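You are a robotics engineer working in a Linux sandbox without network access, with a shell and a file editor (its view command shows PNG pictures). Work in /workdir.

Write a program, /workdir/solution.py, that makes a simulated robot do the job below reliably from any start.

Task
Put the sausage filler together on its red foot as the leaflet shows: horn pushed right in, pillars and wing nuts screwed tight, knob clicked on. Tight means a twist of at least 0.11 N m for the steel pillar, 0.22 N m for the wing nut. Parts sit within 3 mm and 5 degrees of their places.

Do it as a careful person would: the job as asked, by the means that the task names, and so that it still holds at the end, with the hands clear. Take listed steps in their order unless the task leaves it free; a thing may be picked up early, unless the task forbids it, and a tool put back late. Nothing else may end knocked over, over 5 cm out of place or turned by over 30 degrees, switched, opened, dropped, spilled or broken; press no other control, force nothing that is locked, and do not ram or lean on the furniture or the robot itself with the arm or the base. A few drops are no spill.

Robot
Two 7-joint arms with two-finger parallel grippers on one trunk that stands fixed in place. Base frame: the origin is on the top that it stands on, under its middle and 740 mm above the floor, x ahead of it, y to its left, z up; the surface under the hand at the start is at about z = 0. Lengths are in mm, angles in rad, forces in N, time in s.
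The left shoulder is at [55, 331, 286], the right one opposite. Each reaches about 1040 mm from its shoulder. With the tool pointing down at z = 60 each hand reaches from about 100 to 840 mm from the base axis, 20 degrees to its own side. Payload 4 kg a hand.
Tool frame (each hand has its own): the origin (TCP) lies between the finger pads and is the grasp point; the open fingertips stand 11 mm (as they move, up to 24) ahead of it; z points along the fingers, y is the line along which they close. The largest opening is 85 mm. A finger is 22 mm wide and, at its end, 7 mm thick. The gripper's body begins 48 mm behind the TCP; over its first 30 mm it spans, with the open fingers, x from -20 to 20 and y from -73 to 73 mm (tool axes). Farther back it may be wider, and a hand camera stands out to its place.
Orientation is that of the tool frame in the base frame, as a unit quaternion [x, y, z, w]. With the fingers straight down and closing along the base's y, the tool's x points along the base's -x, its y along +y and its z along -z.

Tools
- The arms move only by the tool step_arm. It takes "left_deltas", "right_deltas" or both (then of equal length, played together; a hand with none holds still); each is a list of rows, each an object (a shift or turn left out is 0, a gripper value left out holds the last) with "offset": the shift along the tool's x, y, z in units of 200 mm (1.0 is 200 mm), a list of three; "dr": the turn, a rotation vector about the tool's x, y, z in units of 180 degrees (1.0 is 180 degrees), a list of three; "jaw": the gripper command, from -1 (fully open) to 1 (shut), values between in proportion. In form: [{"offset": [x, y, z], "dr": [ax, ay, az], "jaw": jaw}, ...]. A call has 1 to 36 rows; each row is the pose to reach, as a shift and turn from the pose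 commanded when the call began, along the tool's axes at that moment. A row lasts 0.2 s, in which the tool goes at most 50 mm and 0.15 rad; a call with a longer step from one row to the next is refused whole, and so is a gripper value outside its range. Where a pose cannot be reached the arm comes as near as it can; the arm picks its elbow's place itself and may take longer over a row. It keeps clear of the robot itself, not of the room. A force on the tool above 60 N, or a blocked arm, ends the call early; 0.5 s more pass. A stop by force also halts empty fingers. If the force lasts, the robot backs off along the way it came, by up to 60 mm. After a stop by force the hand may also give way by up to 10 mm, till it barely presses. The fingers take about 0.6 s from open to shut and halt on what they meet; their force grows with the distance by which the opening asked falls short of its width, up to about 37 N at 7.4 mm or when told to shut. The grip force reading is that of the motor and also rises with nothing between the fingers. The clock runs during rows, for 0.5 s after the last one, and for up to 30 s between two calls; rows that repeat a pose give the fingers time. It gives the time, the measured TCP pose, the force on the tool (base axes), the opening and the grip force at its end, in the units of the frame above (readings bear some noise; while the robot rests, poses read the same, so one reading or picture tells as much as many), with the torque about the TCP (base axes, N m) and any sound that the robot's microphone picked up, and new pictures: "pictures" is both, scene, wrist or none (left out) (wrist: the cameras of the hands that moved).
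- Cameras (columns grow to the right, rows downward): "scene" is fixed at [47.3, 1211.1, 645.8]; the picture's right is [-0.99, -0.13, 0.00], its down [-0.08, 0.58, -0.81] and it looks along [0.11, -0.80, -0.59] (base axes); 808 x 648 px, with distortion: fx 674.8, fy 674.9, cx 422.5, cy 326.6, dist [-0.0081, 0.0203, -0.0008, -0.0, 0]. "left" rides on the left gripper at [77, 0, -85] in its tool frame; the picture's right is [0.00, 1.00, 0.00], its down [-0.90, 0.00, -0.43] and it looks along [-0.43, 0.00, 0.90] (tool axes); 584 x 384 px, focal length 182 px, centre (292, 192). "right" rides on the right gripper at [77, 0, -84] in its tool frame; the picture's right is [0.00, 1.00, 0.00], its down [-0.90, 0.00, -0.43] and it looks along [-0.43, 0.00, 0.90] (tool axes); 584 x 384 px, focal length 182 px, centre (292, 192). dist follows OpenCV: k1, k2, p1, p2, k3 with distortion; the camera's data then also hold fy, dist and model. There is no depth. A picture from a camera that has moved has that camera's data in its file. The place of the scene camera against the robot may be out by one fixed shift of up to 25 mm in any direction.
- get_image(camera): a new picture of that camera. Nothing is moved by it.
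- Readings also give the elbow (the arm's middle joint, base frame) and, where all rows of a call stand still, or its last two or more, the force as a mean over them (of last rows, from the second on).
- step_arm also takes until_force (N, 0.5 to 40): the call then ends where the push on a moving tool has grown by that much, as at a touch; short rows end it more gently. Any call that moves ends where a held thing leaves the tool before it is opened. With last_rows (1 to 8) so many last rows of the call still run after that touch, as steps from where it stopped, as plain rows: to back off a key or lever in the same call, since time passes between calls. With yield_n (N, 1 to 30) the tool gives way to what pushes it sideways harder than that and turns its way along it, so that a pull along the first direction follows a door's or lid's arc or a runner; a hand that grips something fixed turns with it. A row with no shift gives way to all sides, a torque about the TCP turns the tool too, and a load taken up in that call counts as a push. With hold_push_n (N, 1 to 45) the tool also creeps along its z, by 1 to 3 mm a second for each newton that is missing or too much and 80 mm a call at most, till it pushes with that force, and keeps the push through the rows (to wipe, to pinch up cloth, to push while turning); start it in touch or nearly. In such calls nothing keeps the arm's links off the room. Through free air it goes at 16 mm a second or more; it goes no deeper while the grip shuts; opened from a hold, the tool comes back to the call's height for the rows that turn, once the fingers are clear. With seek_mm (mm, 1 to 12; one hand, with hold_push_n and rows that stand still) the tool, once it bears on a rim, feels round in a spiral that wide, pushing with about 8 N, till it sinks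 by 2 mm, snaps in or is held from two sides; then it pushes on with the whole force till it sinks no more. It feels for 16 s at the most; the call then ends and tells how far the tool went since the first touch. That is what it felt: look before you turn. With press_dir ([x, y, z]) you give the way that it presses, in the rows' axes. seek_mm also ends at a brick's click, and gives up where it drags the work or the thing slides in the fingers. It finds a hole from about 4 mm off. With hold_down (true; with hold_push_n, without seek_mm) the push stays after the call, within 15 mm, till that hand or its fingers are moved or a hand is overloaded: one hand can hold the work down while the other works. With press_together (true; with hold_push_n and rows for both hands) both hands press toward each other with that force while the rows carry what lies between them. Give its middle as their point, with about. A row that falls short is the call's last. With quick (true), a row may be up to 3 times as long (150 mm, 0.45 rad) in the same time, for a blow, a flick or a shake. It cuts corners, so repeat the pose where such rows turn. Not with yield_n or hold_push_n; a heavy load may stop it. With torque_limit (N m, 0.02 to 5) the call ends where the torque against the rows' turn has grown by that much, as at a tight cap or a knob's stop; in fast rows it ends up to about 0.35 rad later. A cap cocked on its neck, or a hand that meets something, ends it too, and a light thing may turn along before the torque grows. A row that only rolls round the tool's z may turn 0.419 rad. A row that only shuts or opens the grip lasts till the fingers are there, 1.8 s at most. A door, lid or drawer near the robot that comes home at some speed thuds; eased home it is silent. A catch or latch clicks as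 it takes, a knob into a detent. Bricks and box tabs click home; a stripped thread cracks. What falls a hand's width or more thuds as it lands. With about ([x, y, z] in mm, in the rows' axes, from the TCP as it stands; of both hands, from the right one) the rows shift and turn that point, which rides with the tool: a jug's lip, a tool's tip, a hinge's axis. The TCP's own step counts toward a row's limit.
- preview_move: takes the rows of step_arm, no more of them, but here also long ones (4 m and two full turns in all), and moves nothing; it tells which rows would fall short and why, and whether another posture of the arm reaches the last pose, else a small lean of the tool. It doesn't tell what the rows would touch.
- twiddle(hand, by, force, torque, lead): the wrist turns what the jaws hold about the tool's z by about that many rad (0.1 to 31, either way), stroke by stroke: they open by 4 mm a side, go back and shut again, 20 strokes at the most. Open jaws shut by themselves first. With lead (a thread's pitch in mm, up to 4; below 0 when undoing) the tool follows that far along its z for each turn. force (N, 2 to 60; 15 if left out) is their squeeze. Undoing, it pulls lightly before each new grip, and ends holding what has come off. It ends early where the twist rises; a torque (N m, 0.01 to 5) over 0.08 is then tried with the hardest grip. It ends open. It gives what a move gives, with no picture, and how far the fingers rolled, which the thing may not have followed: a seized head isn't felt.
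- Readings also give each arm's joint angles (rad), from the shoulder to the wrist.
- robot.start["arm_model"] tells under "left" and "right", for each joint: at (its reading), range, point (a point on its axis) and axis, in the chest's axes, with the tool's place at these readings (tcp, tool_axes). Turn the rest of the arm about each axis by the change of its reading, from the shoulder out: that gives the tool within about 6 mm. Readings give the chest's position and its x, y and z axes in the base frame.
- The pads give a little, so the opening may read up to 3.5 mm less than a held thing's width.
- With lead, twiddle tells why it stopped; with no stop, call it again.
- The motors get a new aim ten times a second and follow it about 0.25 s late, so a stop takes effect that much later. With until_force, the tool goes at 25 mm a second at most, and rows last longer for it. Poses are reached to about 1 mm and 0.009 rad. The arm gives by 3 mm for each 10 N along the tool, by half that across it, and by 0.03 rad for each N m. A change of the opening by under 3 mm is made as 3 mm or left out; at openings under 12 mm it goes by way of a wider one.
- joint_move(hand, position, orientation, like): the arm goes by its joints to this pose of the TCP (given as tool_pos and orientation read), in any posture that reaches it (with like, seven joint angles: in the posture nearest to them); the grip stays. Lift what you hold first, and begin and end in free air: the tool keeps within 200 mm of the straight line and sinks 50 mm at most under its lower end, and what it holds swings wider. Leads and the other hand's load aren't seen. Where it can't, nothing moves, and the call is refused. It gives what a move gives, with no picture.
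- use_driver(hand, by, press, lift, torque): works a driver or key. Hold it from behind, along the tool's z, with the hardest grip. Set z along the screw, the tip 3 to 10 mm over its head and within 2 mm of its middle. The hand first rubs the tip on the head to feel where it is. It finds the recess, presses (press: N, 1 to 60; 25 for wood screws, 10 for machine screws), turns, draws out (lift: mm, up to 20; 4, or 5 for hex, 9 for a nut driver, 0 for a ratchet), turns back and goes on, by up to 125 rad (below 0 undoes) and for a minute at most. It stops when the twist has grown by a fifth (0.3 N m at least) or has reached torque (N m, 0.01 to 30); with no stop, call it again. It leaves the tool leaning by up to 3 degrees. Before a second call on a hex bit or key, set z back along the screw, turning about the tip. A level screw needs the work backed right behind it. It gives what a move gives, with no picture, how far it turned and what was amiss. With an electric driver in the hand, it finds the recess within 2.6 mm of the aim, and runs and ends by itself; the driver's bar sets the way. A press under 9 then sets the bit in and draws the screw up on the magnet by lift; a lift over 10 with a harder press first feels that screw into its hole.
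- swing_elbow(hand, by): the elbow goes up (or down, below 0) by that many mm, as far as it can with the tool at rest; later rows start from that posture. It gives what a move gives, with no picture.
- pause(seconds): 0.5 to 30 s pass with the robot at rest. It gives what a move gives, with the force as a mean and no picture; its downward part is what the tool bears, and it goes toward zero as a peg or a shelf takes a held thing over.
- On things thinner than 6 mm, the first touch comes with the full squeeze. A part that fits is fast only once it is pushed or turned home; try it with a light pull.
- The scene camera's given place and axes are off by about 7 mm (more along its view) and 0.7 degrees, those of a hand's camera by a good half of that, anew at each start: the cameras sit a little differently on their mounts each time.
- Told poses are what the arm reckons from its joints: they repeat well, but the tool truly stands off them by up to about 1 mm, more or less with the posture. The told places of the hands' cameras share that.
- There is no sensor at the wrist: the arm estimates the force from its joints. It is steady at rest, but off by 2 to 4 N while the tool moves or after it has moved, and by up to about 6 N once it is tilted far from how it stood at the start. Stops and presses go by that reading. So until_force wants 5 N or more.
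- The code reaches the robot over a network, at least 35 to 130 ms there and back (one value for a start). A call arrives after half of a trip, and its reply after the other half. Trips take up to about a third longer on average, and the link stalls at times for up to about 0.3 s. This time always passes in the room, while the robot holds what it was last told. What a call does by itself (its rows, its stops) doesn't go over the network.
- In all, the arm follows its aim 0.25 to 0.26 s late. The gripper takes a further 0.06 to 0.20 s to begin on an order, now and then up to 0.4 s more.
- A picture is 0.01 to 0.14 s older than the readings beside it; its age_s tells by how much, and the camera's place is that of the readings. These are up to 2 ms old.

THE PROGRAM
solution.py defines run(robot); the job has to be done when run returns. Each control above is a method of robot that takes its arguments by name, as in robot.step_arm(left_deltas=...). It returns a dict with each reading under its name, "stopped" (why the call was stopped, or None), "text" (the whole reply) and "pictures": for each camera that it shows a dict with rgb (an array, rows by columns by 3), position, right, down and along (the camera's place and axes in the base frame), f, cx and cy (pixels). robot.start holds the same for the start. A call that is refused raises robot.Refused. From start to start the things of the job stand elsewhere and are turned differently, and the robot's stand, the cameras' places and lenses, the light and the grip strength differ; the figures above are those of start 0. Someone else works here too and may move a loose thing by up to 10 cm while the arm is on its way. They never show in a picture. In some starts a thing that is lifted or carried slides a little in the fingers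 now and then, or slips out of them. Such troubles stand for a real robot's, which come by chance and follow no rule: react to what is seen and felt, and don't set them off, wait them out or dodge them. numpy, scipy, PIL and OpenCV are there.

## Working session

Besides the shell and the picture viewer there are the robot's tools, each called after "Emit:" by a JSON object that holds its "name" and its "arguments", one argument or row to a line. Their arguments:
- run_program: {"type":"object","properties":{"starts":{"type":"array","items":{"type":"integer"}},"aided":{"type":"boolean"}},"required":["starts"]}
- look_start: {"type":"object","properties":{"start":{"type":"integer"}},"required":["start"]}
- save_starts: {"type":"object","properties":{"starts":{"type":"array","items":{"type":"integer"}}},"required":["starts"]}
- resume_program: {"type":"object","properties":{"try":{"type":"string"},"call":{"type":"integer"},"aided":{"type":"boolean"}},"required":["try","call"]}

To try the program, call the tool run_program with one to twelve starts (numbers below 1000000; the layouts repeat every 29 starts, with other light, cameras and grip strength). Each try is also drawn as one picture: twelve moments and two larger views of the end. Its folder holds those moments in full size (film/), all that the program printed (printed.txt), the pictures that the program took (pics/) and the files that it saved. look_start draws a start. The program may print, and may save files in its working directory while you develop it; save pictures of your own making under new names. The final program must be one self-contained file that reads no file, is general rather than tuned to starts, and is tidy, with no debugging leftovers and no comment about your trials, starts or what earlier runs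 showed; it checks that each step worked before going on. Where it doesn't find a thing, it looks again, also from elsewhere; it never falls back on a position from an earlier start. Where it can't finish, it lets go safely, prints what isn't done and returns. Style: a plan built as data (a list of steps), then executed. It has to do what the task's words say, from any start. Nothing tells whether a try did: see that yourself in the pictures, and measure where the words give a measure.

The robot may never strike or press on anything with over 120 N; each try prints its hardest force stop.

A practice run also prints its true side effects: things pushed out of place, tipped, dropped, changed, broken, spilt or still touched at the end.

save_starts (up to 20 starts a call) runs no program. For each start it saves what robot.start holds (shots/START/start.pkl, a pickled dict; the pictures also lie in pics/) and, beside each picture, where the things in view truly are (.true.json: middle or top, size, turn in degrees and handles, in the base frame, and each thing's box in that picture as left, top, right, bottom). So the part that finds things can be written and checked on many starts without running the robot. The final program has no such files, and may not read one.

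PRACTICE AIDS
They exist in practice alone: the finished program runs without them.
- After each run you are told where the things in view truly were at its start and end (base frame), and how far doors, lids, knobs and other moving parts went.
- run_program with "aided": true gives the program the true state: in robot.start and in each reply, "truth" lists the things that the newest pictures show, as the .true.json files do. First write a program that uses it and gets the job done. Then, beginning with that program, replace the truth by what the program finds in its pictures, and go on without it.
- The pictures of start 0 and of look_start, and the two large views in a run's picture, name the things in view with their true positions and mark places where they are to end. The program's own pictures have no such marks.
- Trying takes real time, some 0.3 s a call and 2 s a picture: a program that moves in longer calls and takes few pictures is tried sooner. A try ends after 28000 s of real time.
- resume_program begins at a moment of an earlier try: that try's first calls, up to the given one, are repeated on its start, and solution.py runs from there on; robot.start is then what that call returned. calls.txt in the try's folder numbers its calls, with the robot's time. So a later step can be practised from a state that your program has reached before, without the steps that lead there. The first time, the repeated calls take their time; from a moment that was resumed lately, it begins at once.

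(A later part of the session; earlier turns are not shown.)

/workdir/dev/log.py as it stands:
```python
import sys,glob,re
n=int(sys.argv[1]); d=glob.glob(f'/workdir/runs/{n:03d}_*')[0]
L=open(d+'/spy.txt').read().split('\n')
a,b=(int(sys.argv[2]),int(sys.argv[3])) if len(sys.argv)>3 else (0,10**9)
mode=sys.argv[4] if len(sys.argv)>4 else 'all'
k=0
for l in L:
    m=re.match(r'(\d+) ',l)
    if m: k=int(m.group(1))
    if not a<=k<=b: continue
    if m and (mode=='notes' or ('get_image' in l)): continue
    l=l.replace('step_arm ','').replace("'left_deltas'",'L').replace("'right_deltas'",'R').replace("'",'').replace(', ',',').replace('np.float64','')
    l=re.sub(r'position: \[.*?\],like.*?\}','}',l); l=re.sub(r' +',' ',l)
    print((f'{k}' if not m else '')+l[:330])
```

```bash
cd /workdir; python3 dev/log.py 39 0 250 notes | cut -c1-170 | grep -v "feel False\|> bring\|> see_c\|> let_go\|> insert" | head -120
```

```text
0 ## horn: done
0 ## pillar: done
0 ## pillar: done
0 # =========== STEP 3 ring at spy call 0
0 # > take ring left tilt 0 fits True [ 142.52 -192.68 0. ]->[310.36 -30.31 55. ]
3 # fit ring n=1 sup=0.78 moved [-0.22 -0.49 0. ] err [ 0.3 -0.17 0. ] yaw -60.0/25.0 tilt 0.0/0 z0 [0.0,8.0]
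3 # fit barrel n=1 sup=0.72 moved [ 0.46 -1.3 0. ] err [ 0.4 -1.53 0. ] yaw -0.0/-75.0 tilt 0.0/0 z0 [0.0,90.0]
3 # fit piston n=1 sup=0.51 moved [0.06 1.1 0. ] err [-0.26 0.33 0. ] yaw -0.0/8.0 tilt 0.0/0 z0 [0.0,132.0]
7 # fit ring n=1 sup=0.63 moved [0.06 0.3 0. ] err [0.36 0.13 0. ] yaw -60.0/25.0 tilt 0.0/0 z0 [0.0,8.0]
15 # fit ring n=1 sup=0.34 moved [ 0.42 0.3 -0.38] err [-1.33 0.18 -0.93] yaw -75.7/9.0 tilt 1.1/1 z0 [96.0,105.0]
15 # fit ring n=1 sup=0.40 moved [-0.49 2.49 -3.19] err [-2.24 2.36 -3.74] yaw -75.6/9.0 tilt 2.3/1 z0 [96.0,105.0]
15 # fit ring n=1 sup=0.37 moved [-0.61 2.55 -5.38] err [ -2.36 2.42 -10.93] yaw -75.6/9.0 tilt 2.7/1 z0 [96.0,105.0]
15 # fit ring n=1 sup=0.38 moved [-0.59 2.53 -0.42] err [ -2.34 2.4 -10.98] yaw -75.6/9.0 tilt 2.5/1 z0 [96.0,105.0]
19 # feel True short [ 0.07 0.33 19.99] [310.55 -30.18 71.91]
27 # > shows_in_place 
30 # fit ring n=1 sup=0.52 moved [-0.92 0.74 -0.19] err [ 0.44 0.42 -0.19] yaw -75.1/7.0 tilt 0.6/0 z0 [55.0,63.0]
30 ## ring: done
30 # =========== STEP 4 barrel at spy call 30
30 # > take barrel left tilt 7 fits True [141.4 -92.53 0. ]->[310.36 -30.31 63. ]
33 # fit barrel n=1 sup=0.73 moved [-0.17 0.82 0. ] err [ 0.23 -0.72 0. ] yaw -0.0/-75.0 tilt 0.0/0 z0 [0.0,90.0]
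37 # fit barrel n=1 sup=0.70 moved [-0.42 -0.11 0. ] err [-0.19 -0.83 0. ] yaw -0.0/-75.0 tilt 0.0/0 z0 [0.0,90.0]
45 # fit barrel n=1 sup=0.56 moved [ 0.06 -0.05 0.06] err [ 0.32 -0.99 0.48] yaw -74.8/-151.0 tilt 0.2/0 z0 [95.0,185.0]
45 # fit barrel n=1 sup=0.56 moved [ 0.06 -0.09 0.08] err [ 0.32 -1.02 0.5 ] yaw -74.8/-151.0 tilt 0.1/0 z0 [95.0,185.0]
45 # fit barrel n=1 sup=0.55 moved [ 0.09 -0.16 3.72] err [ 0.35 -1.09 -0.86] yaw -74.8/-151.0 tilt 0.9/0 z0 [95.0,185.0]
45 # fit barrel n=1 sup=0.40 moved [ 0.11 -0.41 0.59] err [ 0.37 -1.35 -8.99] yaw -74.8/-151.0 tilt 0.3/0 z0 [95.0,185.0]
50 # > shows_in_place 
53 # fit barrel n=1 sup=0.67 moved [ 0.07 -1.12 0.86] err [ 0.43 -1.43 0.86] yaw -74.8/-151.0 tilt 0.9/0 z0 [63.0,153.0]
53 ## barrel: done
53 # =========== STEP 5 piston at spy call 53
53 # > take piston left tilt 7 fits True [ 204.74 -299.67 0. ]->[310.36 -30.31 75. ]
56 # fit piston n=1 sup=0.60 moved [ 0.53 -1.05 0. ] err [ 0.26 -0.71 0. ] yaw 60.0/8.0 tilt 0.0/0 z0 [0.0,132.0]
60 # fit piston n=1 sup=0.59 moved [-0.31 -0.39 0. ] err [-0.04 -1.1 0. ] yaw 60.0/8.0 tilt 0.0/0 z0 [0.0,132.0]
68 # fit piston n=1 sup=0.45 moved [0.18 0.34 0.23] err [-0.11 0.45 0.53] yaw -75.0/-127.0 tilt 0.4/0 z0 [173.0,306.0]
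68 # fit piston n=1 sup=0.57 moved [ 1.25 -3.76 5.18] err [ 0.96 -3.66 5.48] yaw -75.1/-127.0 tilt 2.2/0 z0 [173.0,306.0]
68 # fit piston n=1 sup=0.47 moved [ 2.57 -8.44 8.9 ] err [ 2.28 -8.34 4.2 ] yaw -75.4/-127.0 tilt 7.0/0 z0 [173.0,306.0]
68 # fit piston n=1 sup=0.46 moved [ 2.8 -9.58 13.52] err [ 2.51 -9.47 3.82] yaw -75.4/-127.0 tilt 8.2/0 z0 [173.0,306.0]
73 # feel True short [-0.09 -0.09 3.34] [310.1 -30.85 75.33]
74 # > shows_in_place 
77 # fit piston n=1 sup=0.60 moved [-0.09 -0.58 -1.19] err [ 0.27 0.1 -1.19] yaw -75.4/-127.0 tilt 0.6/0 z0 [75.0,207.0]
77 ## piston: done
77 # =========== STEP 6 crossbar at spy call 77
77 # > take crossbar right tilt 7 fits True [149.9 134.1 0. ]->[310.36 -30.31 154. ]
81 # fit crossbar n=1 sup=0.84 moved [0.09 0.74 0. ] err [-0.01 0.84 0. ] yaw 165.3/-15.0 tilt 0.0/0 z0 [0.0,14.0]
85 # fit crossbar n=1 sup=0.84 moved [-0.8 -0.32 0. ] err [-0.81 0.52 0. ] yaw 165.4/-15.0 tilt 0.0/0 z0 [0.0,14.0]
93 # fit crossbar n=1 sup=0.74 moved [-0.14 0.11 0.29] err [-0.42 1.27 0.42] yaw 89.7/-90.0 tilt 0.2/0 z0 [226.0,241.0]
93 # fit crossbar n=1 sup=0.74 moved [-0.14 0.01 0.49] err [-0.42 1.17 0.62] yaw 89.7/-90.0 tilt 0.1/0 z0 [226.0,241.0]
93 # fit crossbar n=1 sup=0.74 moved [-0.14 0.02 5.46] err [-0.42 1.18 0.59] yaw 89.7/-90.0 tilt 0.1/0 z0 [226.0,241.0]
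93 # fit crossbar n=1 sup=0.36 moved [-0.08 -2.98 7.15] err [-0.36 -1.82 -2.72] yaw 89.6/-90.0 tilt 2.9/0 z0 [226.0,241.0]
97 # feel True short [0.33 0.64 3.09] [310.7 -29.07 154.08]
98 # > shows_in_place 
101 # fit crossbar n=1 sup=0.69 moved [ 0.18 0.78 -0.21] err [-0.5 1.15 -0.21] yaw 90.1/-90.0 tilt 0.8/0 z0 [154.0,168.0]
101 ## crossbar: done
101 # =========== STEP 7 nut at spy call 101
101 # > take nut left tilt 0 fits True [452.89 198.94 0. ]->[310.16 -92.31 168. ]
105 # fit nut n=1 sup=0.58 moved [-0.41 0.64 0. ] err [-0.51 -0.42 -0.75] yaw 76.3/79.0 tilt 0.0/0 z0 [0.0,21.0]
109 # fit nut n=1 sup=0.59 moved [0.22 0.13 0. ] err [-0.29 -0.29 -0.75] yaw 77.4/79.0 tilt 0.0/0 z0 [0.0,21.0]
117 # fit nut n=1 sup=0.50 moved [-0.22 0.04 -0.03] err [-0.56 -0.16 0.03] yaw 133.8/135.0 tilt 0.3/1 z0 [194.0,215.0]
117 # fit nut n=1 sup=0.51 moved [-1.13 0.96 -1.67] err [-1.47 0.76 -1.62] yaw 133.9/135.0 tilt 0.8/1 z0 [194.0,215.0]
117 # fit nut n=1 sup=0.32 moved [-0.57 0.27 -2.93] err [-0.91 0.07 -7.88] yaw 134.0/135.0 tilt 5.5/1 z0 [194.0,215.0]
117 # fit nut n=1 sup=0.32 moved [ 1.42 -1.23 4.48] err [ 1.08 -1.43 -5.46] yaw 135.6/135.0 tilt 3.2/1 z0 [194.0,215.0]
121 # feel True short [-0.52 -0.13 9.17] [309.55 -92.29 174.17]
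121 # > catch_thread 
123 # < catch_thread True
209 # > shows_in_place 
212 # fit nut n=1 sup=0.40 moved [ 1.31 -0.52 -0.66] err [ 1.47 -0.83 -0.41] yaw 74.1/82.0 tilt 1.9/0 z0 [168.0,189.0]
212 ## nut: done
212 # =========== STEP 8 nut at spy call 212
212 # > take nut left tilt 0 fits True [320.71 259.88 0. ]->[310.55 31.69 168. ]
215 # fit nut n=1 sup=0.66 moved [-0.03 0.7 0. ] err [-0.32 -0.42 -0.75] yaw 34.7/-146.0 tilt 0.0/0 z0 [0.0,21.0]
219 # fit nut n=1 sup=0.54 moved [0.33 0.28 0. ] err [ 0.01 -0.14 -0.75] yaw 33.7/-146.0 tilt 0.0/0 z0 [0.0,21.0]
227 # fit nut n=1 sup=0.38 moved [ 0.09 -0.11 -0.03] err [-0.02 -0.5 -0.29] yaw 149.2/-30.0 tilt 0.7/0 z0 [195.0,216.0]
227 # fit nut n=1 sup=0.40 moved [-0.26 0.1 -0.58] err [-0.37 -0.29 -0.84] yaw 149.4/-30.0 tilt 2.4/0 z0 [195.0,216.0]
227 # fit nut n=1 sup=0.32 moved [ 1.28 -0.78 -1.44] err [ 1.17 -1.17 -6.7 ] yaw 150.2/-30.0 tilt 9.0/0 z0 [195.0,216.0]
227 # fit nut n=1 sup=0.32 moved [-0.2 0.26 1.69] err [-0.31 -0.13 -8.57] yaw 150.3/-30.0 tilt 6.4/0 z0 [195.0,216.0]
231 # feel True short [-0.55 0.07 9.08] [310. 31.84 174.08]
231 # > catch_thread 
233 # < catch_thread True
```

View /workdir/runs/039_start47/film.png

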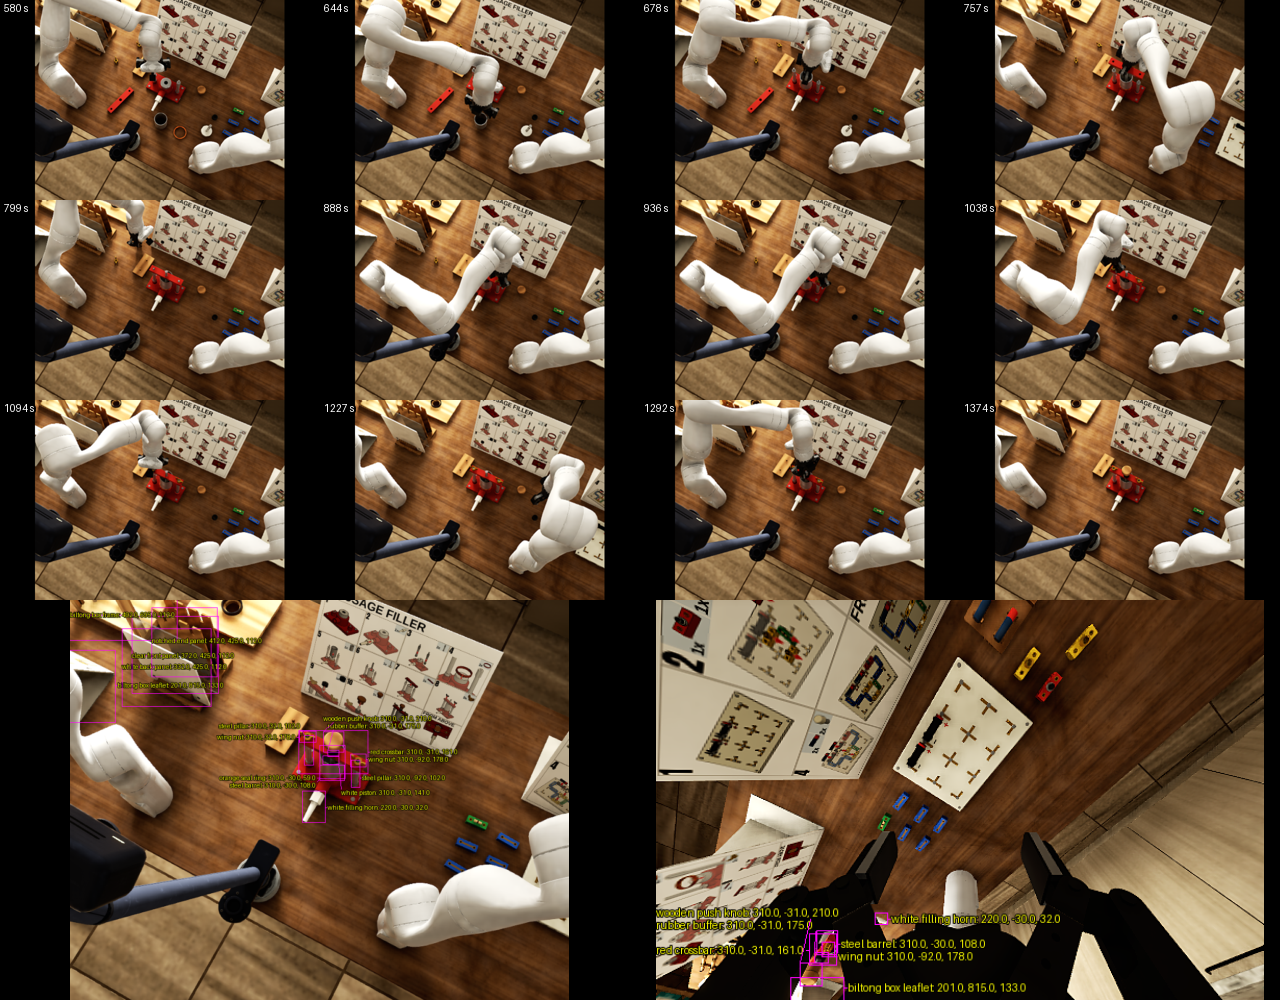

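```bash
cd /workdir; python3 dev/log.py 39 120 212 | grep -v "#" | sed -e 's/F=.*T=/T=/' | cut -c1-150 | awk 'NR<16 || NR%5==0 || NR>78'; python3 dev/log.py 39 300 431 | grep -v "feel False\|> bring\|> see_c\|> let_go\|> insert" | sed -e 's/T=\[[^]]*\]//' -e 's/q=[^ ]*//'| cut -c1-230
```

```text
120 815.0 {L: 1} p=[311.0,-91.4,215.7] T=[-0.13,0.1,0.01] w=3.9 g=30.6 q=1.03,0.51,0.01,1.48,-0.01,1.16,-0.25 
121 816.6 {L: 8,until_force: 6} p=[309.8,-92.4,209.7] T=[-0.08,0.01,-0.16] w=3.9 g=30.1 q=1.04,0.52,0.01,1.49,-0.01,1.15,-0.26 stopped in row 5 (left 
122 821.9 {L: 23,hold_push_n: 8} p=[309.9,-92.3,208.8] T=[0.15,-0.14,0.05] w=3.9 g=30.3 q=0.57,0.63,-0.78,1.49,0.46,1.19,2.36 
123 823.4 {L: 5,until_force: 18} p=[309.8,-92.0,208.9] T=[-0.01,-0.27,0.04] w=3.9 g=30.3 q=0.57,0.63,-0.78,1.49,0.46,1.19,2.36 
124 824.9 {L: 1} p=[309.9,-92.1,209.0] T=[0.06,-0.32,0.01] w=16.0 g=0.1 q=0.57,0.63,-0.78,1.49,0.46,1.19,2.36 
125 826.1 {L: 1} p=[309.8,-92.1,208.9] T=[0.07,-0.31,0.02] w=47.9 g=0.0 q=0.57,0.63,-0.78,1.49,0.46,1.19,2.36 
126 829.1 {L: 8} p=[309.4,-92.5,210.8] T=[-0.16,0.05,0.05] w=47.9 g=0.1 q=1.77,0.98,1.59,1.54,-0.99,1.59,0.41 
127 829.9 {L: 1} p=[311.1,-91.9,208.9] T=[-0.12,-0.06,0.1] w=47.9 g=0.1 q=1.76,0.98,1.58,1.53,-0.98,1.60,0.41 
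128 831.3 {L: 1} p=[310.4,-92.4,209.1] T=[-0.02,-0.02,0.06] w=3.9 g=30.0 q=1.76,0.98,1.58,1.53,-0.98,1.60,0.41 
129 834.2 {L: 8,torque_limit: 0.45} p=[309.7,-91.8,208.3] T=[-0.08,0.05,-0.02] w=3.9 g=30.8 q=0.55,0.66,-0.83,1.48,0.50,1.22,2.34 
130 835.4 {L: 1} p=[311.2,-91.4,208.4] T=[-0.06,-0.07,-0.05] w=48.4 g=0.1 q=0.55,0.65,-0.82,1.48,0.49,1.22,2.34 
131 838.3 {L: 8} p=[310.8,-92.0,208.9] T=[-0.11,-0.19,0.03] w=48.4 g=0.1 q=1.76,0.98,1.58,1.53,-0.98,1.60,0.41 
132 839.1 {L: 1} p=[309.8,-92.2,206.6] T=[-0.12,0.12,-0.02] w=48.4 g=0.0 q=1.77,0.98,1.57,1.54,-0.98,1.59,0.42 
133 840.5 {L: 1} p=[309.9,-92.3,208.5] T=[-0.05,-0.22,-0.09] w=3.9 g=30.3 q=1.77,0.98,1.58,1.54,-0.98,1.59,0.42 
134 843.4 {L: 8,torque_limit: 0.45} p=[309.8,-91.9,207.6] T=[0.15,0.07,0.02] w=3.9 g=30.6 q=0.55,0.66,-0.83,1.48,0.50,1.22,2.33 
139 853.7 {L: 8,torque_limit: 0.45} p=[309.2,-92.1,207.8] T=[-0.14,-0.06,0.01] w=3.9 g=30.5 q=0.56,0.66,-0.83,1.48,0.50,1.22,2.33 
144 863.5 {L: 8,torque_limit: 0.45} p=[310.1,-91.9,206.5] T=[-0.17,0.08,-0.04] w=3.9 g=30.0 q=0.55,0.66,-0.83,1.49,0.50,1.22,2.33 
149 872.6 {L: 8,torque_limit: 0.45} p=[309.7,-91.9,205.7] T=[-0.04,-0.07,-0.06] w=3.9 g=30.7 q=0.55,0.66,-0.84,1.49,0.50,1.22,2.33 
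154 882.6 {L: 8,torque_limit: 0.45} p=[309.8,-92.2,205.7] T=[-0.22,-0.08,-0.06] w=3.9 g=30.3 q=0.55,0.67,-0.84,1.48,0.51,1.22,2.32 
159 892.0 {L: 8,torque_limit: 0.45} p=[309.1,-91.8,204.4] T=[0.07,-0.32,-0.02] w=3.9 g=30.1 q=0.55,0.66,-0.84,1.49,0.51,1.22,2.33 
164 902.6 {L: 8,torque_limit: 0.45} p=[309.0,-91.9,203.8] T=[-0.17,0.17,-0.02] w=3.9 g=30.5 q=0.55,0.67,-0.84,1.49,0.52,1.22,2.32 
169 910.3 {L: 1,torque_limit: 0.45} p=[310.3,-92.6,203.9] T=[-0.08,-0.02,0.1] w=3.9 g=30.6 q=1.76,0.96,1.53,1.53,-0.96,1.56,0.52 
174 914.3 {L: 1,torque_limit: 0.45} p=[310.1,-92.8,203.7] T=[-0.02,0.21,-0.01] w=3.9 g=30.5 q=1.75,0.89,1.42,1.53,-0.88,1.48,1.06 
179 918.3 {L: 1,torque_limit: 0.45} p=[310.0,-92.6,203.8] T=[0.12,-0.01,0.13] w=3.9 g=30.7 q=1.72,0.81,1.30,1.53,-0.79,1.41,1.59 
184 922.3 {L: 1,torque_limit: 0.45} p=[309.7,-92.5,203.6] T=[-0.19,-0.03,0.18] w=3.9 g=30.7 q=1.67,0.73,1.15,1.53,-0.68,1.33,2.10 
189 926.4 {L: 1,torque_limit: 0.45} p=[309.6,-92.2,203.5] T=[-0.09,-0.01,0.2] w=3.9 g=30.1 q=1.62,0.67,1.00,1.53,-0.58,1.26,2.62 
194 930.4 {L: 1,torque_limit: 0.45} p=[309.7,-91.9,203.5] T=[-0.08,0.05,0.03] w=3.9 g=30.6 q=1.44,0.57,0.66,1.53,-0.37,1.17,3.04 
198 937.8 {L: 1} p=[310.3,-92.4,204.2] T=[-0.41,0.04,0.01] w=3.9 g=30.6 q=1.76,0.97,1.55,1.54,-0.97,1.58,0.39 
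199 938.6 {L: 1,torque_limit: 0.45} p=[310.3,-92.4,204.2] T=[-0.12,-0.13,0.05] w=3.9 g=30.2 q=1.76,0.95,1.53,1.54,-0.95,1.56,0.50 
200 939.4 {L: 1,torque_limit: 0.45} p=[310.3,-92.4,204.1] T=[-0.37,0.04,-0.13] w=3.9 g=30.3 q=1.76,0.94,1.51,1.54,-0.94,1.55,0.61 
201 940.2 {L: 1,torque_limit: 0.45} p=[310.2,-92.4,204.1] T=[-0.28,-0.06,-0.03] w=3.9 g=30.5 q=1.75,0.93,1.49,1.54,-0.93,1.52,0.71 
202 941.0 {L: 1,torque_limit: 0.45} p=[310.3,-92.4,204.1] T=[-0.26,0.0,0.06] w=3.9 g=30.4 q=1.75,0.91,1.46,1.54,-0.90,1.50,0.82 
203 941.8 {L: 1,torque_limit: 0.45} p=[310.1,-92.4,204.1] T=[-0.17,-0.05,0.12] w=3.9 g=30.0 q=1.75,0.90,1.45,1.54,-0.89,1.49,0.93 
204 942.6 {L: 1,torque_limit: 0.45} p=[310.2,-92.5,204.0] T=[-0.03,0.04,0.07] w=3.9 g=30.1 q=1.75,0.88,1.42,1.54,-0.87,1.47,1.03 
205 943.4 {L: 1,torque_limit: 0.45} p=[310.1,-92.5,204.0] T=[-0.08,-0.12,0.19] w=3.9 g=30.1 q=1.74,0.87,1.40,1.54,-0.86,1.47,1.14 
206 944.2 {L: 1,torque_limit: 0.45} p=[310.1,-92.5,204.0] T=[0.12,0.04,0.4] w=4.5 g=30.6 q=1.74,0.85,1.37,1.54,-0.84,1.45,1.24 
207 945.0 {L: 1,torque_limit: 0.45} p=[310.1,-92.5,204.0] T=[-0.03,-0.01,0.62] w=4.5 g=30.6 q=1.73,0.83,1.34,1.54,-0.82,1.43,1.34 
208 945.8 {L: 1,torque_limit: 0.45} p=[310.2,-92.4,204.0] T=[-0.19,0.08,0.77] w=5.6 g=31.7 q=1.73,0.83,1.33,1.54,-0.81,1.42,1.45 
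209 947.2 {L: 1} p=[310.2,-91.2,202.7] T=[0.16,0.02,0.1] w=16.0 g=0.1 q=1.73,0.83,1.33,1.54,-0.81,1.41,1.47 
210 948.7 {L: 1} p=[309.3,-92.3,232.1] T=[0.02,-0.04,0.11] w=16.0 g=0.1 q=1.73,0.79,1.34,1.49,-0.77,1.47,1.43 
211 950.1 {L: 1} p=[309.4,-92.2,231.9] T=[0.01,-0.03,0.1] w=85.1 g=0.1 q=1.73,0.79,1.34,1.49,-0.77,1.47,1.43 
300 1095.2 {L: 1,torque_limit: 0.45} p=[308.6,31.5,204.2] F=[-3.5,-1.4,3.1]  w=3.9 g=30.2  
301 1096.0 {L: 1,torque_limit: 0.45} p=[308.6,31.6,204.1] F=[-3.4,0.5,2.4]  w=3.9 g=30.1  
302 1096.8 {L: 1,torque_limit: 0.45} p=[308.9,31.7,204.2] F=[-3.9,-0.3,2.7]  w=3.9 g=30.3  
303 1097.6 {L: 1,torque_limit: 0.45} p=[309.0,32.0,204.2] F=[-4.3,0.3,2.5]  w=3.9 g=30.4  
304 1098.4 {L: 1,torque_limit: 0.45} p=[309.0,32.1,204.1] F=[-4.9,0.6,3.1]  w=3.9 g=30.6  
305 1100.0 {L: 1} p=[309.0,32.1,204.2] F=[-0.1,-0.7,-0.3]  w=47.9 g=0.0  
306 1103.2 {L: 8} p=[310.9,32.1,202.8] F=[0.3,-0.4,-2.0]  w=47.9 g=0.0  
307 1104.0 {L: 1} p=[309.8,32.0,203.0] F=[0.6,-0.6,-1.5]  w=47.9 g=0.1  
308 1105.4 {L: 1} p=[310.5,31.4,204.4] F=[0.2,0.6,2.0]  w=3.9 g=30.5  
309 1106.2 {L: 1,torque_limit: 0.45} p=[310.4,31.4,204.4] F=[-0.4,0.1,1.4]  w=3.9 g=30.2  
310 1107.0 {L: 1,torque_limit: 0.45} p=[310.4,31.3,204.3] F=[0.1,0.4,1.5]  w=3.9 g=30.1  
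311 1107.8 {L: 1,torque_limit: 0.45} p=[310.4,31.3,204.3] F=[0.1,0.8,2.6]  w=3.9 g=30.3  
312 1108.7 {L: 1,torque_limit: 0.45} p=[310.4,31.3,204.3] F=[-1.0,0.4,3.6]  w=3.9 g=29.9  
313 1109.5 {L: 1,torque_limit: 0.45} p=[310.3,31.2,204.3] F=[-1.9,0.5,3.5]  w=3.9 g=30.2  
314 1110.3 {L: 1,torque_limit: 0.45} p=[310.2,31.2,204.2] F=[-0.7,0.0,1.9]  w=3.9 g=29.9  
315 1111.1 {L: 1,torque_limit: 0.45} p=[310.2,31.2,204.2] F=[-1.1,0.0,2.3]  w=3.9 g=30.3  
316 1111.9 {L: 1,torque_limit: 0.45} p=[310.2,31.2,204.2] F=[-0.4,-0.6,2.6]  w=4.5 g=30.2  
317 1112.7 {L: 1,torque_limit: 0.45} p=[310.1,31.2,204.2] F=[-0.2,-0.1,3.0]  w=4.5 g=30.7  
318 1113.6 {L: 1,torque_limit: 0.45} p=[310.2,31.2,204.2] F=[0.5,-0.5,2.7]  w=5.6 g=32.2  
319 1114.6 {L: 1} p=[309.9,31.4,203.1] F=[1.2,-1.0,-0.6]  w=16.0 g=0.0  
319 # > shows_in_place 
320 1116.2 {L: 1} p=[309.6,30.8,232.7] F=[-0.1,0.4,-0.7]  w=16.0 g=0.0  
321 1117.6 {L: 1} p=[309.6,30.9,232.6] F=[0.0,0.4,-0.6]  w=85.1 g=0.0  
322 # fit nut n=1 sup=0.38 moved [ 0.94 0.52 -0.55] err [ 1.49 0.21 -0.3 ] yaw 88.7/-84.0 tilt 1.8/0 z0 [168.0,189.0]
322 ## nut: done
322 # =========== STEP 9 buffer at spy call 322
322 # > take buffer left tilt 7 fits True [ 285.43 -307.37 0. ]->[310.36 -30.31 168. ]
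323 1121.0 {L: 1} p=[309.7,30.9,234.8] F=[-0.2,0.4,-1.5]  w=85.1 g=0.1  
324 1126.0 joint_move {hand: left,} p=[285.0,-305.0,234.1] F=[-0.6,-0.1,-0.7]  w=85.1 g=0.0  
325 # fit buffer n=1 sup=0.62 moved [-0.66 -1.55 0. ] err [-0.23 -0.93 0. ] yaw 105.0/-113.0 tilt 0.0/0 z0 [0.0,14.0]
326 1127.4 {L: 1} p=[283.8,-306.4,234.5] F=[-0.6,0.7,-0.9]  w=37.5 g=0.1  
327 1134.5 {L: 32,until_force: 9} p=[284.1,-306.1,76.0] F=[-0.5,-1.3,1.7]  w=37.5 g=0.1  
328 1135.3 {L: 1} p=[284.0,-305.9,71.5] F=[-0.3,-1.2,1.5]  w=37.5 g=0.1  
329 # fit buffer n=1 sup=0.50 moved [-0.47 0.8 0. ] err [-0.69 -0.13 0. ] yaw 105.0/-113.0 tilt 0.0/0 z0 [0.0,14.0]
330 1137.9 {L: 9,until_force: 9} p=[284.2,-305.9,30.9] F=[-0.5,0.1,0.8]  w=37.5 g=0.0  
331 1138.8 {L: 1} p=[283.8,-305.8,26.7] F=[-0.2,0.2,-1.0]  w=37.5 g=0.1  
332 1139.8 {L: 1} p=[282.8,-306.0,27.0] F=[0.3,0.9,0.1]  w=24.1 g=12.1  
333 1140.8 {L: 6} p=[283.7,-305.9,86.7] F=[1.7,-1.0,-0.6]  w=23.5 g=0.0  stopped in row 2 (left hand): the held thing left the tool; the commanded pose is now the measured one
333 ## buffer: the part slipped out of the fingers
333 # > recover 
334 # fit buffer n=1 sup=0.09 moved [-0.05 0.14 -0.03] err [ 0.37 -0.24 59.84] yaw 105.0/-113.0 tilt 0.1/0 z0 [0.0,14.0]
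334 # fit buffer n=1 sup=0.10 moved [-0.49 1.8 1.12] err [-0.07 1.41 60.99] yaw 105.0/-113.0 tilt 7.9/0 z0 [0.0,14.0]
334 # fit buffer n=1 sup=0.14 moved [-0.42 1.72 -0.43] err [ 0. 1.34 54.44] yaw 105.0/-113.0 tilt 12.0/0 z0 [0.0,14.0]
334 # fit buffer n=1 sup=0.11 moved [ 0.5 -1.76 0.91] err [ 0.92 -2.15 50.77] yaw 105.0/-113.0 tilt 8.0/0 z0 [0.0,14.0]
335 1142.0 {L: 1} p=[283.6,-306.0,86.6] F=[1.6,-0.9,-0.7]  w=36.7 g=0.2  
335 # > look_round 
335 # > circle 
336 1143.5 {L: 4} p=[283.7,-305.7,241.7] F=[0.8,-0.6,-2.3]  w=36.7 g=0.0  
337 1144.8 {L: 1} p=[283.7,-305.8,241.7] F=[1.1,-0.3,-1.4]  w=84.8 g=0.1  
338 1151.1 joint_move {hand: left,} p=[309.6,679.5,359.9] F=[1.4,-0.2,-0.3]  w=84.8 g=0.0  
339 1158.5 joint_move {hand: right,} p=[329.0,-301.1,189.4] F=[0.6,-0.4,1.9]  w=84.8 g=0.0  
341 1163.8 joint_move {hand: right,} p=[328.9,-300.6,189.2] F=[0.3,-0.8,0.0]  w=84.8 g=0.0  
343 1169.4 joint_move {hand: right,} p=[329.3,-300.6,188.6] F=[-0.1,-0.9,-0.1]  w=84.8 g=0.1  
345 1174.6 joint_move {hand: right,} p=[329.0,-300.5,188.8] F=[0.1,-0.4,-0.1]  w=84.8 g=0.1  
346 # fit knob n=4 sup=0.58 moved [0.23 0.44 0. ] err [ 1.08 -0.15 -0.5 ] yaw -0.0/-12.0 tilt 0.0/0 z0 [0.0,33.0]
346 # sightings buffer [(0.64,284,-308,7),(0.32,286,-308,13),(0.11,507,-111,13),(0.09,508,-113,7)]
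346 # search buffer (array([ 284.,-308., 7.]),err [ 0.3 -0.1 0. ] yaw -0.0/-113.0 tilt 0.0/0 z0 [0.0,14.0])
346 # > take buffer left tilt 7 fits True [ 284.3 -308.1 0. ]->[310.36 -30.31 168. ]
347 1185.2 joint_move {hand: right,} p=[310.3,-679.8,359.8] F=[-0.5,-0.9,0.5]  w=84.8 g=0.1  
348 1192.2 joint_move {hand: left,} p=[283.7,-305.6,241.4] F=[0.6,1.8,-1.1]  w=84.8 g=0.2  
349 # fit buffer n=1 sup=0.53 moved [-0.61 -1.11 0. ] err [-0.3 -1.21 0. ] yaw -75.0/-113.0 tilt 0.0/0 z0 [0.0,14.0]
350 1193.7 {L: 1} p=[282.7,-305.9,242.4] F=[0.3,0.7,-0.2]  w=37.2 g=0.1  
351 1201.1 {L: 34,until_force: 9} p=[283.0,-306.9,75.2] F=[0.2,-1.0,0.4]  w=37.2 g=0.1  
352 1201.9 {L: 1} p=[283.3,-307.0,72.4] F=[0.0,-0.3,-0.3]  w=37.2 g=0.1  
353 # fit buffer n=1 sup=0.58 moved [-0.42 1.23 0. ] err [-0.73 0.02 0. ] yaw -75.0/-113.0 tilt 0.0/0 z0 [0.0,14.0]
354 1204.5 {L: 9,until_force: 9} p=[282.9,-305.1,31.0] F=[-0.2,-0.2,-0.3]  w=37.2 g=0.1  
355 1205.3 {L: 1} p=[282.9,-305.7,26.9] F=[-0.1,-0.1,0.9]  w=37.2 g=0.1  
356 1207.4 {L: 1} p=[282.7,-305.6,26.8] F=[-0.2,0.2,1.6]  w=22.7 g=25.2  
357 1208.4 {L: 6} p=[282.1,-306.3,57.5] F=[0.7,0.3,-1.1]  w=24.4 g=0.0  stopped in row 1 (left hand): the held thing left the tool; the commanded pose is now the measured one
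357 ## buffer: the part slipped out of the fingers
357 # > recover 
358 # fit buffer n=1 sup=0.13 moved [ 0.02 -0.13 0.02] err [-1.33 -0.61 30.55] yaw -75.2/-112.0 tilt 0.2/0 z0 [0.0,14.0]
358 # fit buffer n=1 sup=0.13 moved [ 0.43 -1.49 1.95] err [-0.92 -1.97 32.47] yaw -75.2/-112.0 tilt 4.0/0 z0 [0.0,14.0]
358 # fit buffer n=1 sup=0.16 moved [ 0.12 -0.42 2.18] err [-1.24 -0.91 27.7 ] yaw -75.2/-112.0 tilt 3.0/0 z0 [0.0,14.0]
358 # fit buffer n=1 sup=0.18 moved [ 0.74 -2.65 1.92] err [-0.62 -3.13 22.44] yaw -75.2/-112.0 tilt 1.7/0 z0 [0.0,14.0]
359 1209.5 {L: 1} p=[282.1,-306.3,57.6] F=[0.9,0.1,-1.1]  w=37.5 g=0.1  
359 # > look_round 
359 # > circle 
360 1211.9 {L: 5} p=[281.7,-306.7,240.7] F=[0.7,0.7,0.4]  w=37.5 g=0.0  
361 1213.1 {L: 1} p=[282.2,-306.5,240.9] F=[0.5,0.4,0.7]  w=85.1 g=0.0  
362 1219.4 joint_move {hand: left,} p=[310.0,679.8,360.3] F=[1.9,-1.0,-0.7]  w=85.1 g=0.0  
363 1226.8 joint_move {hand: right,} p=[328.5,-300.9,188.9] F=[-0.3,0.0,0.5]  w=84.8 g=0.1  
365 1232.1 joint_move {hand: right,} p=[328.8,-301.1,188.8] F=[-0.8,-0.3,0.4]  w=84.8 g=0.0  
367 1237.7 joint_move {hand: right,} p=[328.8,-300.7,189.2] F=[-0.2,0.3,-0.4]  w=84.8 g=0.1  
369 1243.0 joint_move {hand: right,} p=[329.2,-300.7,189.0] F=[-0.6,-0.4,0.7]  w=84.8 g=0.0  
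370 # fit knob n=4 sup=0.60 moved [-0.14 -0.05 0. ] err [ 0.95 -0.2 -0.5 ] yaw -0.0/-12.0 tilt 0.0/0 z0 [0.0,33.0]
370 # sightings buffer [(0.63,284,-308,7),(0.29,286,-308,13),(0.11,507,-111,13),(0.1,509,-115,7)]
370 # search buffer (array([ 284.,-308., 7.]),err [ 0.13 -0.25 0. ] yaw -0.0/-112.0 tilt 0.0/0 z0 [0.0,14.0])
370 # > take buffer left tilt 7 fits True [ 284.13 -308.25 0. ]->[310.36 -30.31 168. ]
371 1253.5 joint_move {hand: right,} p=[311.1,-680.0,359.7] F=[0.1,-0.2,0.4]  w=84.8 g=0.1  
372 1263.1 joint_move {hand: left,} p=[284.1,-306.0,239.1] F=[0.4,0.4,-0.7]  w=85.1 g=0.0  
373 # fit buffer n=1 sup=0.53 moved [-0.33 -0.72 0. ] err [-0.2 -0.97 0. ] yaw 90.0/-112.0 tilt 0.0/0 z0 [0.0,14.0]
374 1264.6 {L: 1} p=[284.1,-306.1,239.2] F=[0.3,0.4,-0.7]  w=36.7 g=0.1  
375 1271.8 {L: 33,until_force: 9} p=[283.5,-306.7,75.6] F=[0.7,-0.6,0.6]  w=36.7 g=0.0  
376 1272.6 {L: 1} p=[284.3,-305.5,72.0] F=[0.7,-0.4,0.1]  w=36.7 g=0.0  
377 # fit buffer n=1 sup=0.54 moved [-0.39 -0.38 0. ] err [-0.58 -1.36 0. ] yaw 90.0/-112.0 tilt 0.0/0 z0 [0.0,14.0]
378 1275.1 {L: 9,until_force: 9} p=[283.6,-307.8,30.6] F=[-1.2,-0.5,-0.6]  w=36.7 g=0.0  
379 1275.9 {L: 1} p=[282.5,-306.4,27.5] F=[0.1,-0.9,-0.6]  w=36.7 g=0.1  
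380 1277.1 {L: 1} p=[282.4,-306.3,27.4] F=[0.1,-0.8,-0.6]  w=24.1 g=0.1  
381 1279.1 {L: 6} p=[282.7,-305.9,259.6] F=[-0.4,-0.3,-1.4]  w=24.1 g=0.9  
382 1282.4 joint_move {hand: left,} p=[312.3,-27.1,259.4] F=[0.9,-0.7,0.1]  w=24.1 g=0.8  
383 1283.2 {L: 1,until_force: 9} p=[311.7,-28.1,257.7] F=[0.6,-0.4,0.3]  w=24.1 g=1.0  
384 1284.0 {L: 1} p=[311.8,-28.0,253.3] F=[0.6,-0.4,1.0]  w=24.1 g=0.8  
385 # fit buffer n=1 sup=0.48 moved [-0.03 0.08 -0.09] err [-0.8 -0.56 -0.2 ] yaw 59.8/-142.0 tilt 0.9/0 z0 [226.0,240.0]
385 # fit buffer n=1 sup=0.49 moved [-0.45 -0.64 -1.07] err [-1.22 -1.27 -1.18] yaw 59.8/-142.0 tilt 1.4/0 z0 [226.0,240.0]
385 # fit buffer n=1 sup=0.44 moved [-1.14 -1.95 1.44] err [-1.91 -2.59 -3.67] yaw 59.8/-142.0 tilt 19.1/0 z0 [226.0,240.0]
385 # fit buffer n=1 sup=0.27 moved [-0.37 -0.49 -3.79] err [ -1.14 -1.12 -13.9 ] yaw 59.9/-142.0 tilt 2.6/0 z0 [226.0,240.0]
386 1285.0 {L: 1} p=[311.9,-27.7,247.6] F=[1.0,0.6,-0.2]  w=24.1 g=0.6  
387 1285.8 {L: 1} p=[312.8,-27.1,243.2] F=[-0.3,0.3,1.0]  w=24.1 g=1.0  
388 1286.6 {L: 1} p=[311.7,-27.3,239.1] F=[-0.4,0.8,1.2]  w=24.1 g=1.1  
389 1292.0 {L: 24,until_force: 6} p=[312.1,-28.0,192.9] F=[0.3,0.3,0.5]  w=24.1 g=0.4  
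390 1293.0 {L: 1} p=[312.0,-28.0,192.7] F=[-0.1,0.4,-0.6]  w=36.7 g=0.0  
390 # > shows_in_place 
391 1293.8 {L: 1} p=[311.1,-27.3,223.0] F=[1.0,-0.1,-2.3]  w=36.7 g=0.0  
392 1295.0 {L: 1} p=[311.4,-27.3,223.2] F=[1.1,0.0,-1.8]  w=85.1 g=0.2  
393 # fit buffer n=1 sup=0.57 moved [-1.1 -2.03 -0.83] err [-0.74 -1.34 -0.83] yaw 59.9/-143.0 tilt 0.6/0 z0 [168.0,182.0]
393 ## buffer: done
393 # =========== STEP 10 knob at spy call 393
393 # > take knob left tilt 0 fits True [ 373.95 -191.2 0. ]->[310.36 -30.31 193. ]
394 1296.9 {L: 1} p=[311.3,-27.0,241.6] F=[0.2,-0.6,-1.8]  w=85.1 g=0.0  
395 1300.2 joint_move {hand: left,} p=[374.2,-191.2,241.8] F=[1.3,0.9,-1.2]  w=85.1 g=0.0  
396 # fit knob n=1 sup=0.60 moved [-0.06 -0.46 0. ] err [ 0.88 -0.66 -0.5 ] yaw -0.0/-12.0 tilt 0.0/0 z0 [0.0,33.0]
397 1301.7 {L: 1} p=[374.2,-191.1,241.9] F=[1.3,0.8,-1.1]  w=54.3 g=0.0  
398 1308.5 {L: 31,until_force: 9} p=[372.9,-192.7,87.5] F=[1.1,0.1,1.9]  w=54.3 g=0.0  
399 1309.2 {L: 1} p=[373.5,-192.2,84.0] F=[-0.2,0.1,-0.3]  w=54.3 g=0.0  
400 # fit knob n=1 sup=0.55 moved [-1.1 -0.38 0. ] err [-0.21 -1.04 -0.5 ] yaw -0.0/-12.0 tilt 0.0/0 z0 [0.0,33.0]
401 1311.8 {L: 9,until_force: 9} p=[373.4,-191.6,43.8] F=[-0.1,-0.5,0.3]  w=54.3 g=0.2  
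402 1312.6 {L: 1} p=[372.6,-192.6,38.6] F=[-0.7,0.2,0.8]  w=54.3 g=0.1  
403 1313.8 {L: 1} p=[372.7,-192.6,39.0] F=[-0.7,0.0,1.2]  w=41.7 g=33.9  
404 1316.4 {L: 6} p=[371.9,-193.5,270.9] F=[0.2,0.3,0.3]  w=41.7 g=34.2  
405 1321.2 joint_move {hand: left,} p=[310.3,-30.3,270.3] F=[-1.1,-1.8,-1.9]  w=41.7 g=33.6  
406 1322.0 {L: 1,until_force: 9} p=[310.4,-30.3,269.1] F=[-0.8,-1.7,-0.3]  w=41.7 g=33.5  
407 1322.8 {L: 1} p=[310.6,-30.2,265.1] F=[-0.3,-0.2,-0.1]  w=41.7 g=33.3  
408 # fit knob n=1 sup=0.33 moved [0.07 0.26 0.1 ] err [-0.6 0.95 -0.53] yaw -75.6/-87.0 tilt 0.7/0 z0 [226.0,259.0]
408 # fit knob n=1 sup=0.34 moved [ 0.93 -2.65 2.59] err [ 0.26 -1.96 1.96] yaw -75.6/-87.0 tilt 3.9/0 z0 [226.0,259.0]
408 # fit knob n=1 sup=0.44 moved [-0.16 0.45 4.33] err [-0.83 1.15 -1.3 ] yaw -75.6/-87.0 tilt 14.5/0 z0 [226.0,259.0]
408 # fit knob n=1 sup=0.31 moved [-0.24 0.98 -0.96] err [ -0.91 1.67 -11.6 ] yaw -75.6/-87.0 tilt 1.6/0 z0 [226.0,259.0]
409 1323.9 {L: 1} p=[310.2,-30.0,258.7] F=[0.6,-0.8,0.0]  w=41.7 g=34.0  
410 1325.4 {L: 1} p=[310.3,-30.5,255.4] F=[1.3,-0.7,-0.8]  w=41.7 g=34.0  
411 1326.2 {L: 1} p=[309.7,-29.2,251.1] F=[1.1,-1.4,-0.5]  w=41.7 g=34.3  
412 1329.4 {L: 12,until_force: 6} p=[310.1,-30.2,233.0] F=[-0.1,0.1,0.4]  w=41.7 g=34.0  stopped in row 12 (left hand): the force on the tool changed by as much as was asked; the commanded pose now lies on the rows line,as far alo
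412 # feel True short [-0.08 -0.07 4.11] [310.31 -30.47 194.11]
413 1330.5 {L: 1} p=[310.1,-30.3,233.0] F=[0.0,0.6,-0.8]  w=54.0 g=0.1  
414 1331.4 {L: 1} p=[309.7,-30.3,275.2] F=[0.6,0.2,-0.9]  w=54.0 g=0.0  
415 1332.7 {L: 1} p=[310.8,-29.9,274.7] F=[0.2,1.0,-1.4]  w=0.0 g=27.4  
416 1334.1 {L: 4,until_force: 9} p=[310.2,-31.1,258.1] F=[0.5,-1.6,0.6]  w=0.0 g=26.9  
417 1334.9 {L: 1} p=[310.0,-30.1,254.7] F=[0.9,-0.9,0.9]  w=0.0 g=26.9  
418 1336.7 {L: 6,hold_push_n: 12} p=[310.2,-30.8,251.1] F=[-0.6,1.0,11.9]  w=0.0 g=24.3  
419 1338.5 {L: 6,hold_push_n: 24} p=[310.0,-31.0,249.9] F=[-1.7,3.1,24.4]  w=0.0 g=24.0  heard: snap
419 # > shows_in_place 
420 1339.5 {L: 1} p=[309.9,-29.8,267.3] F=[0.1,-1.6,-0.5]  w=0.0 g=27.3  
420 # > look_round 
420 # > circle 
421 1341.1 {L: 1} p=[310.8,-29.4,267.4] F=[0.7,-0.6,-0.7]  w=85.1 g=0.0  
422 1347.6 joint_move {hand: left,} p=[310.7,-30.5,224.7] F=[0.1,-0.3,0.4]  w=85.1 g=0.0  
424 1352.8 joint_move {hand: left,} p=[310.4,-30.2,224.7] F=[-0.2,0.2,-0.6]  w=85.1 g=0.1  
426 1358.3 joint_move {hand: left,} p=[310.5,-30.3,224.7] F=[-0.8,-0.1,-0.6]  w=85.1 g=0.1  
428 1363.5 joint_move {hand: left,} p=[310.4,-30.1,224.5] F=[0.1,-0.3,-0.6]  w=85.1 g=0.1  
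429 # sightings knob [(0.12,225,-27,18),(0.1,229,-26,16),(0.08,228,-28,16),(0.07,403,106,18)]
429 # search knob LOST
429 ## knob: done
430 1367.0 {L: 1} p=[310.6,-30.2,262.6] F=[0.2,-1.2,-1.6]  w=85.1 g=0.0  
431 1374.4 joint_move {hand: left,} p=[309.8,679.8,360.2] F=[1.9,0.1,-0.7]  w=85.1 g=0.1  
431 ## Perhaps not done: the left hand was held up at [310. -30. 267.].
431
```

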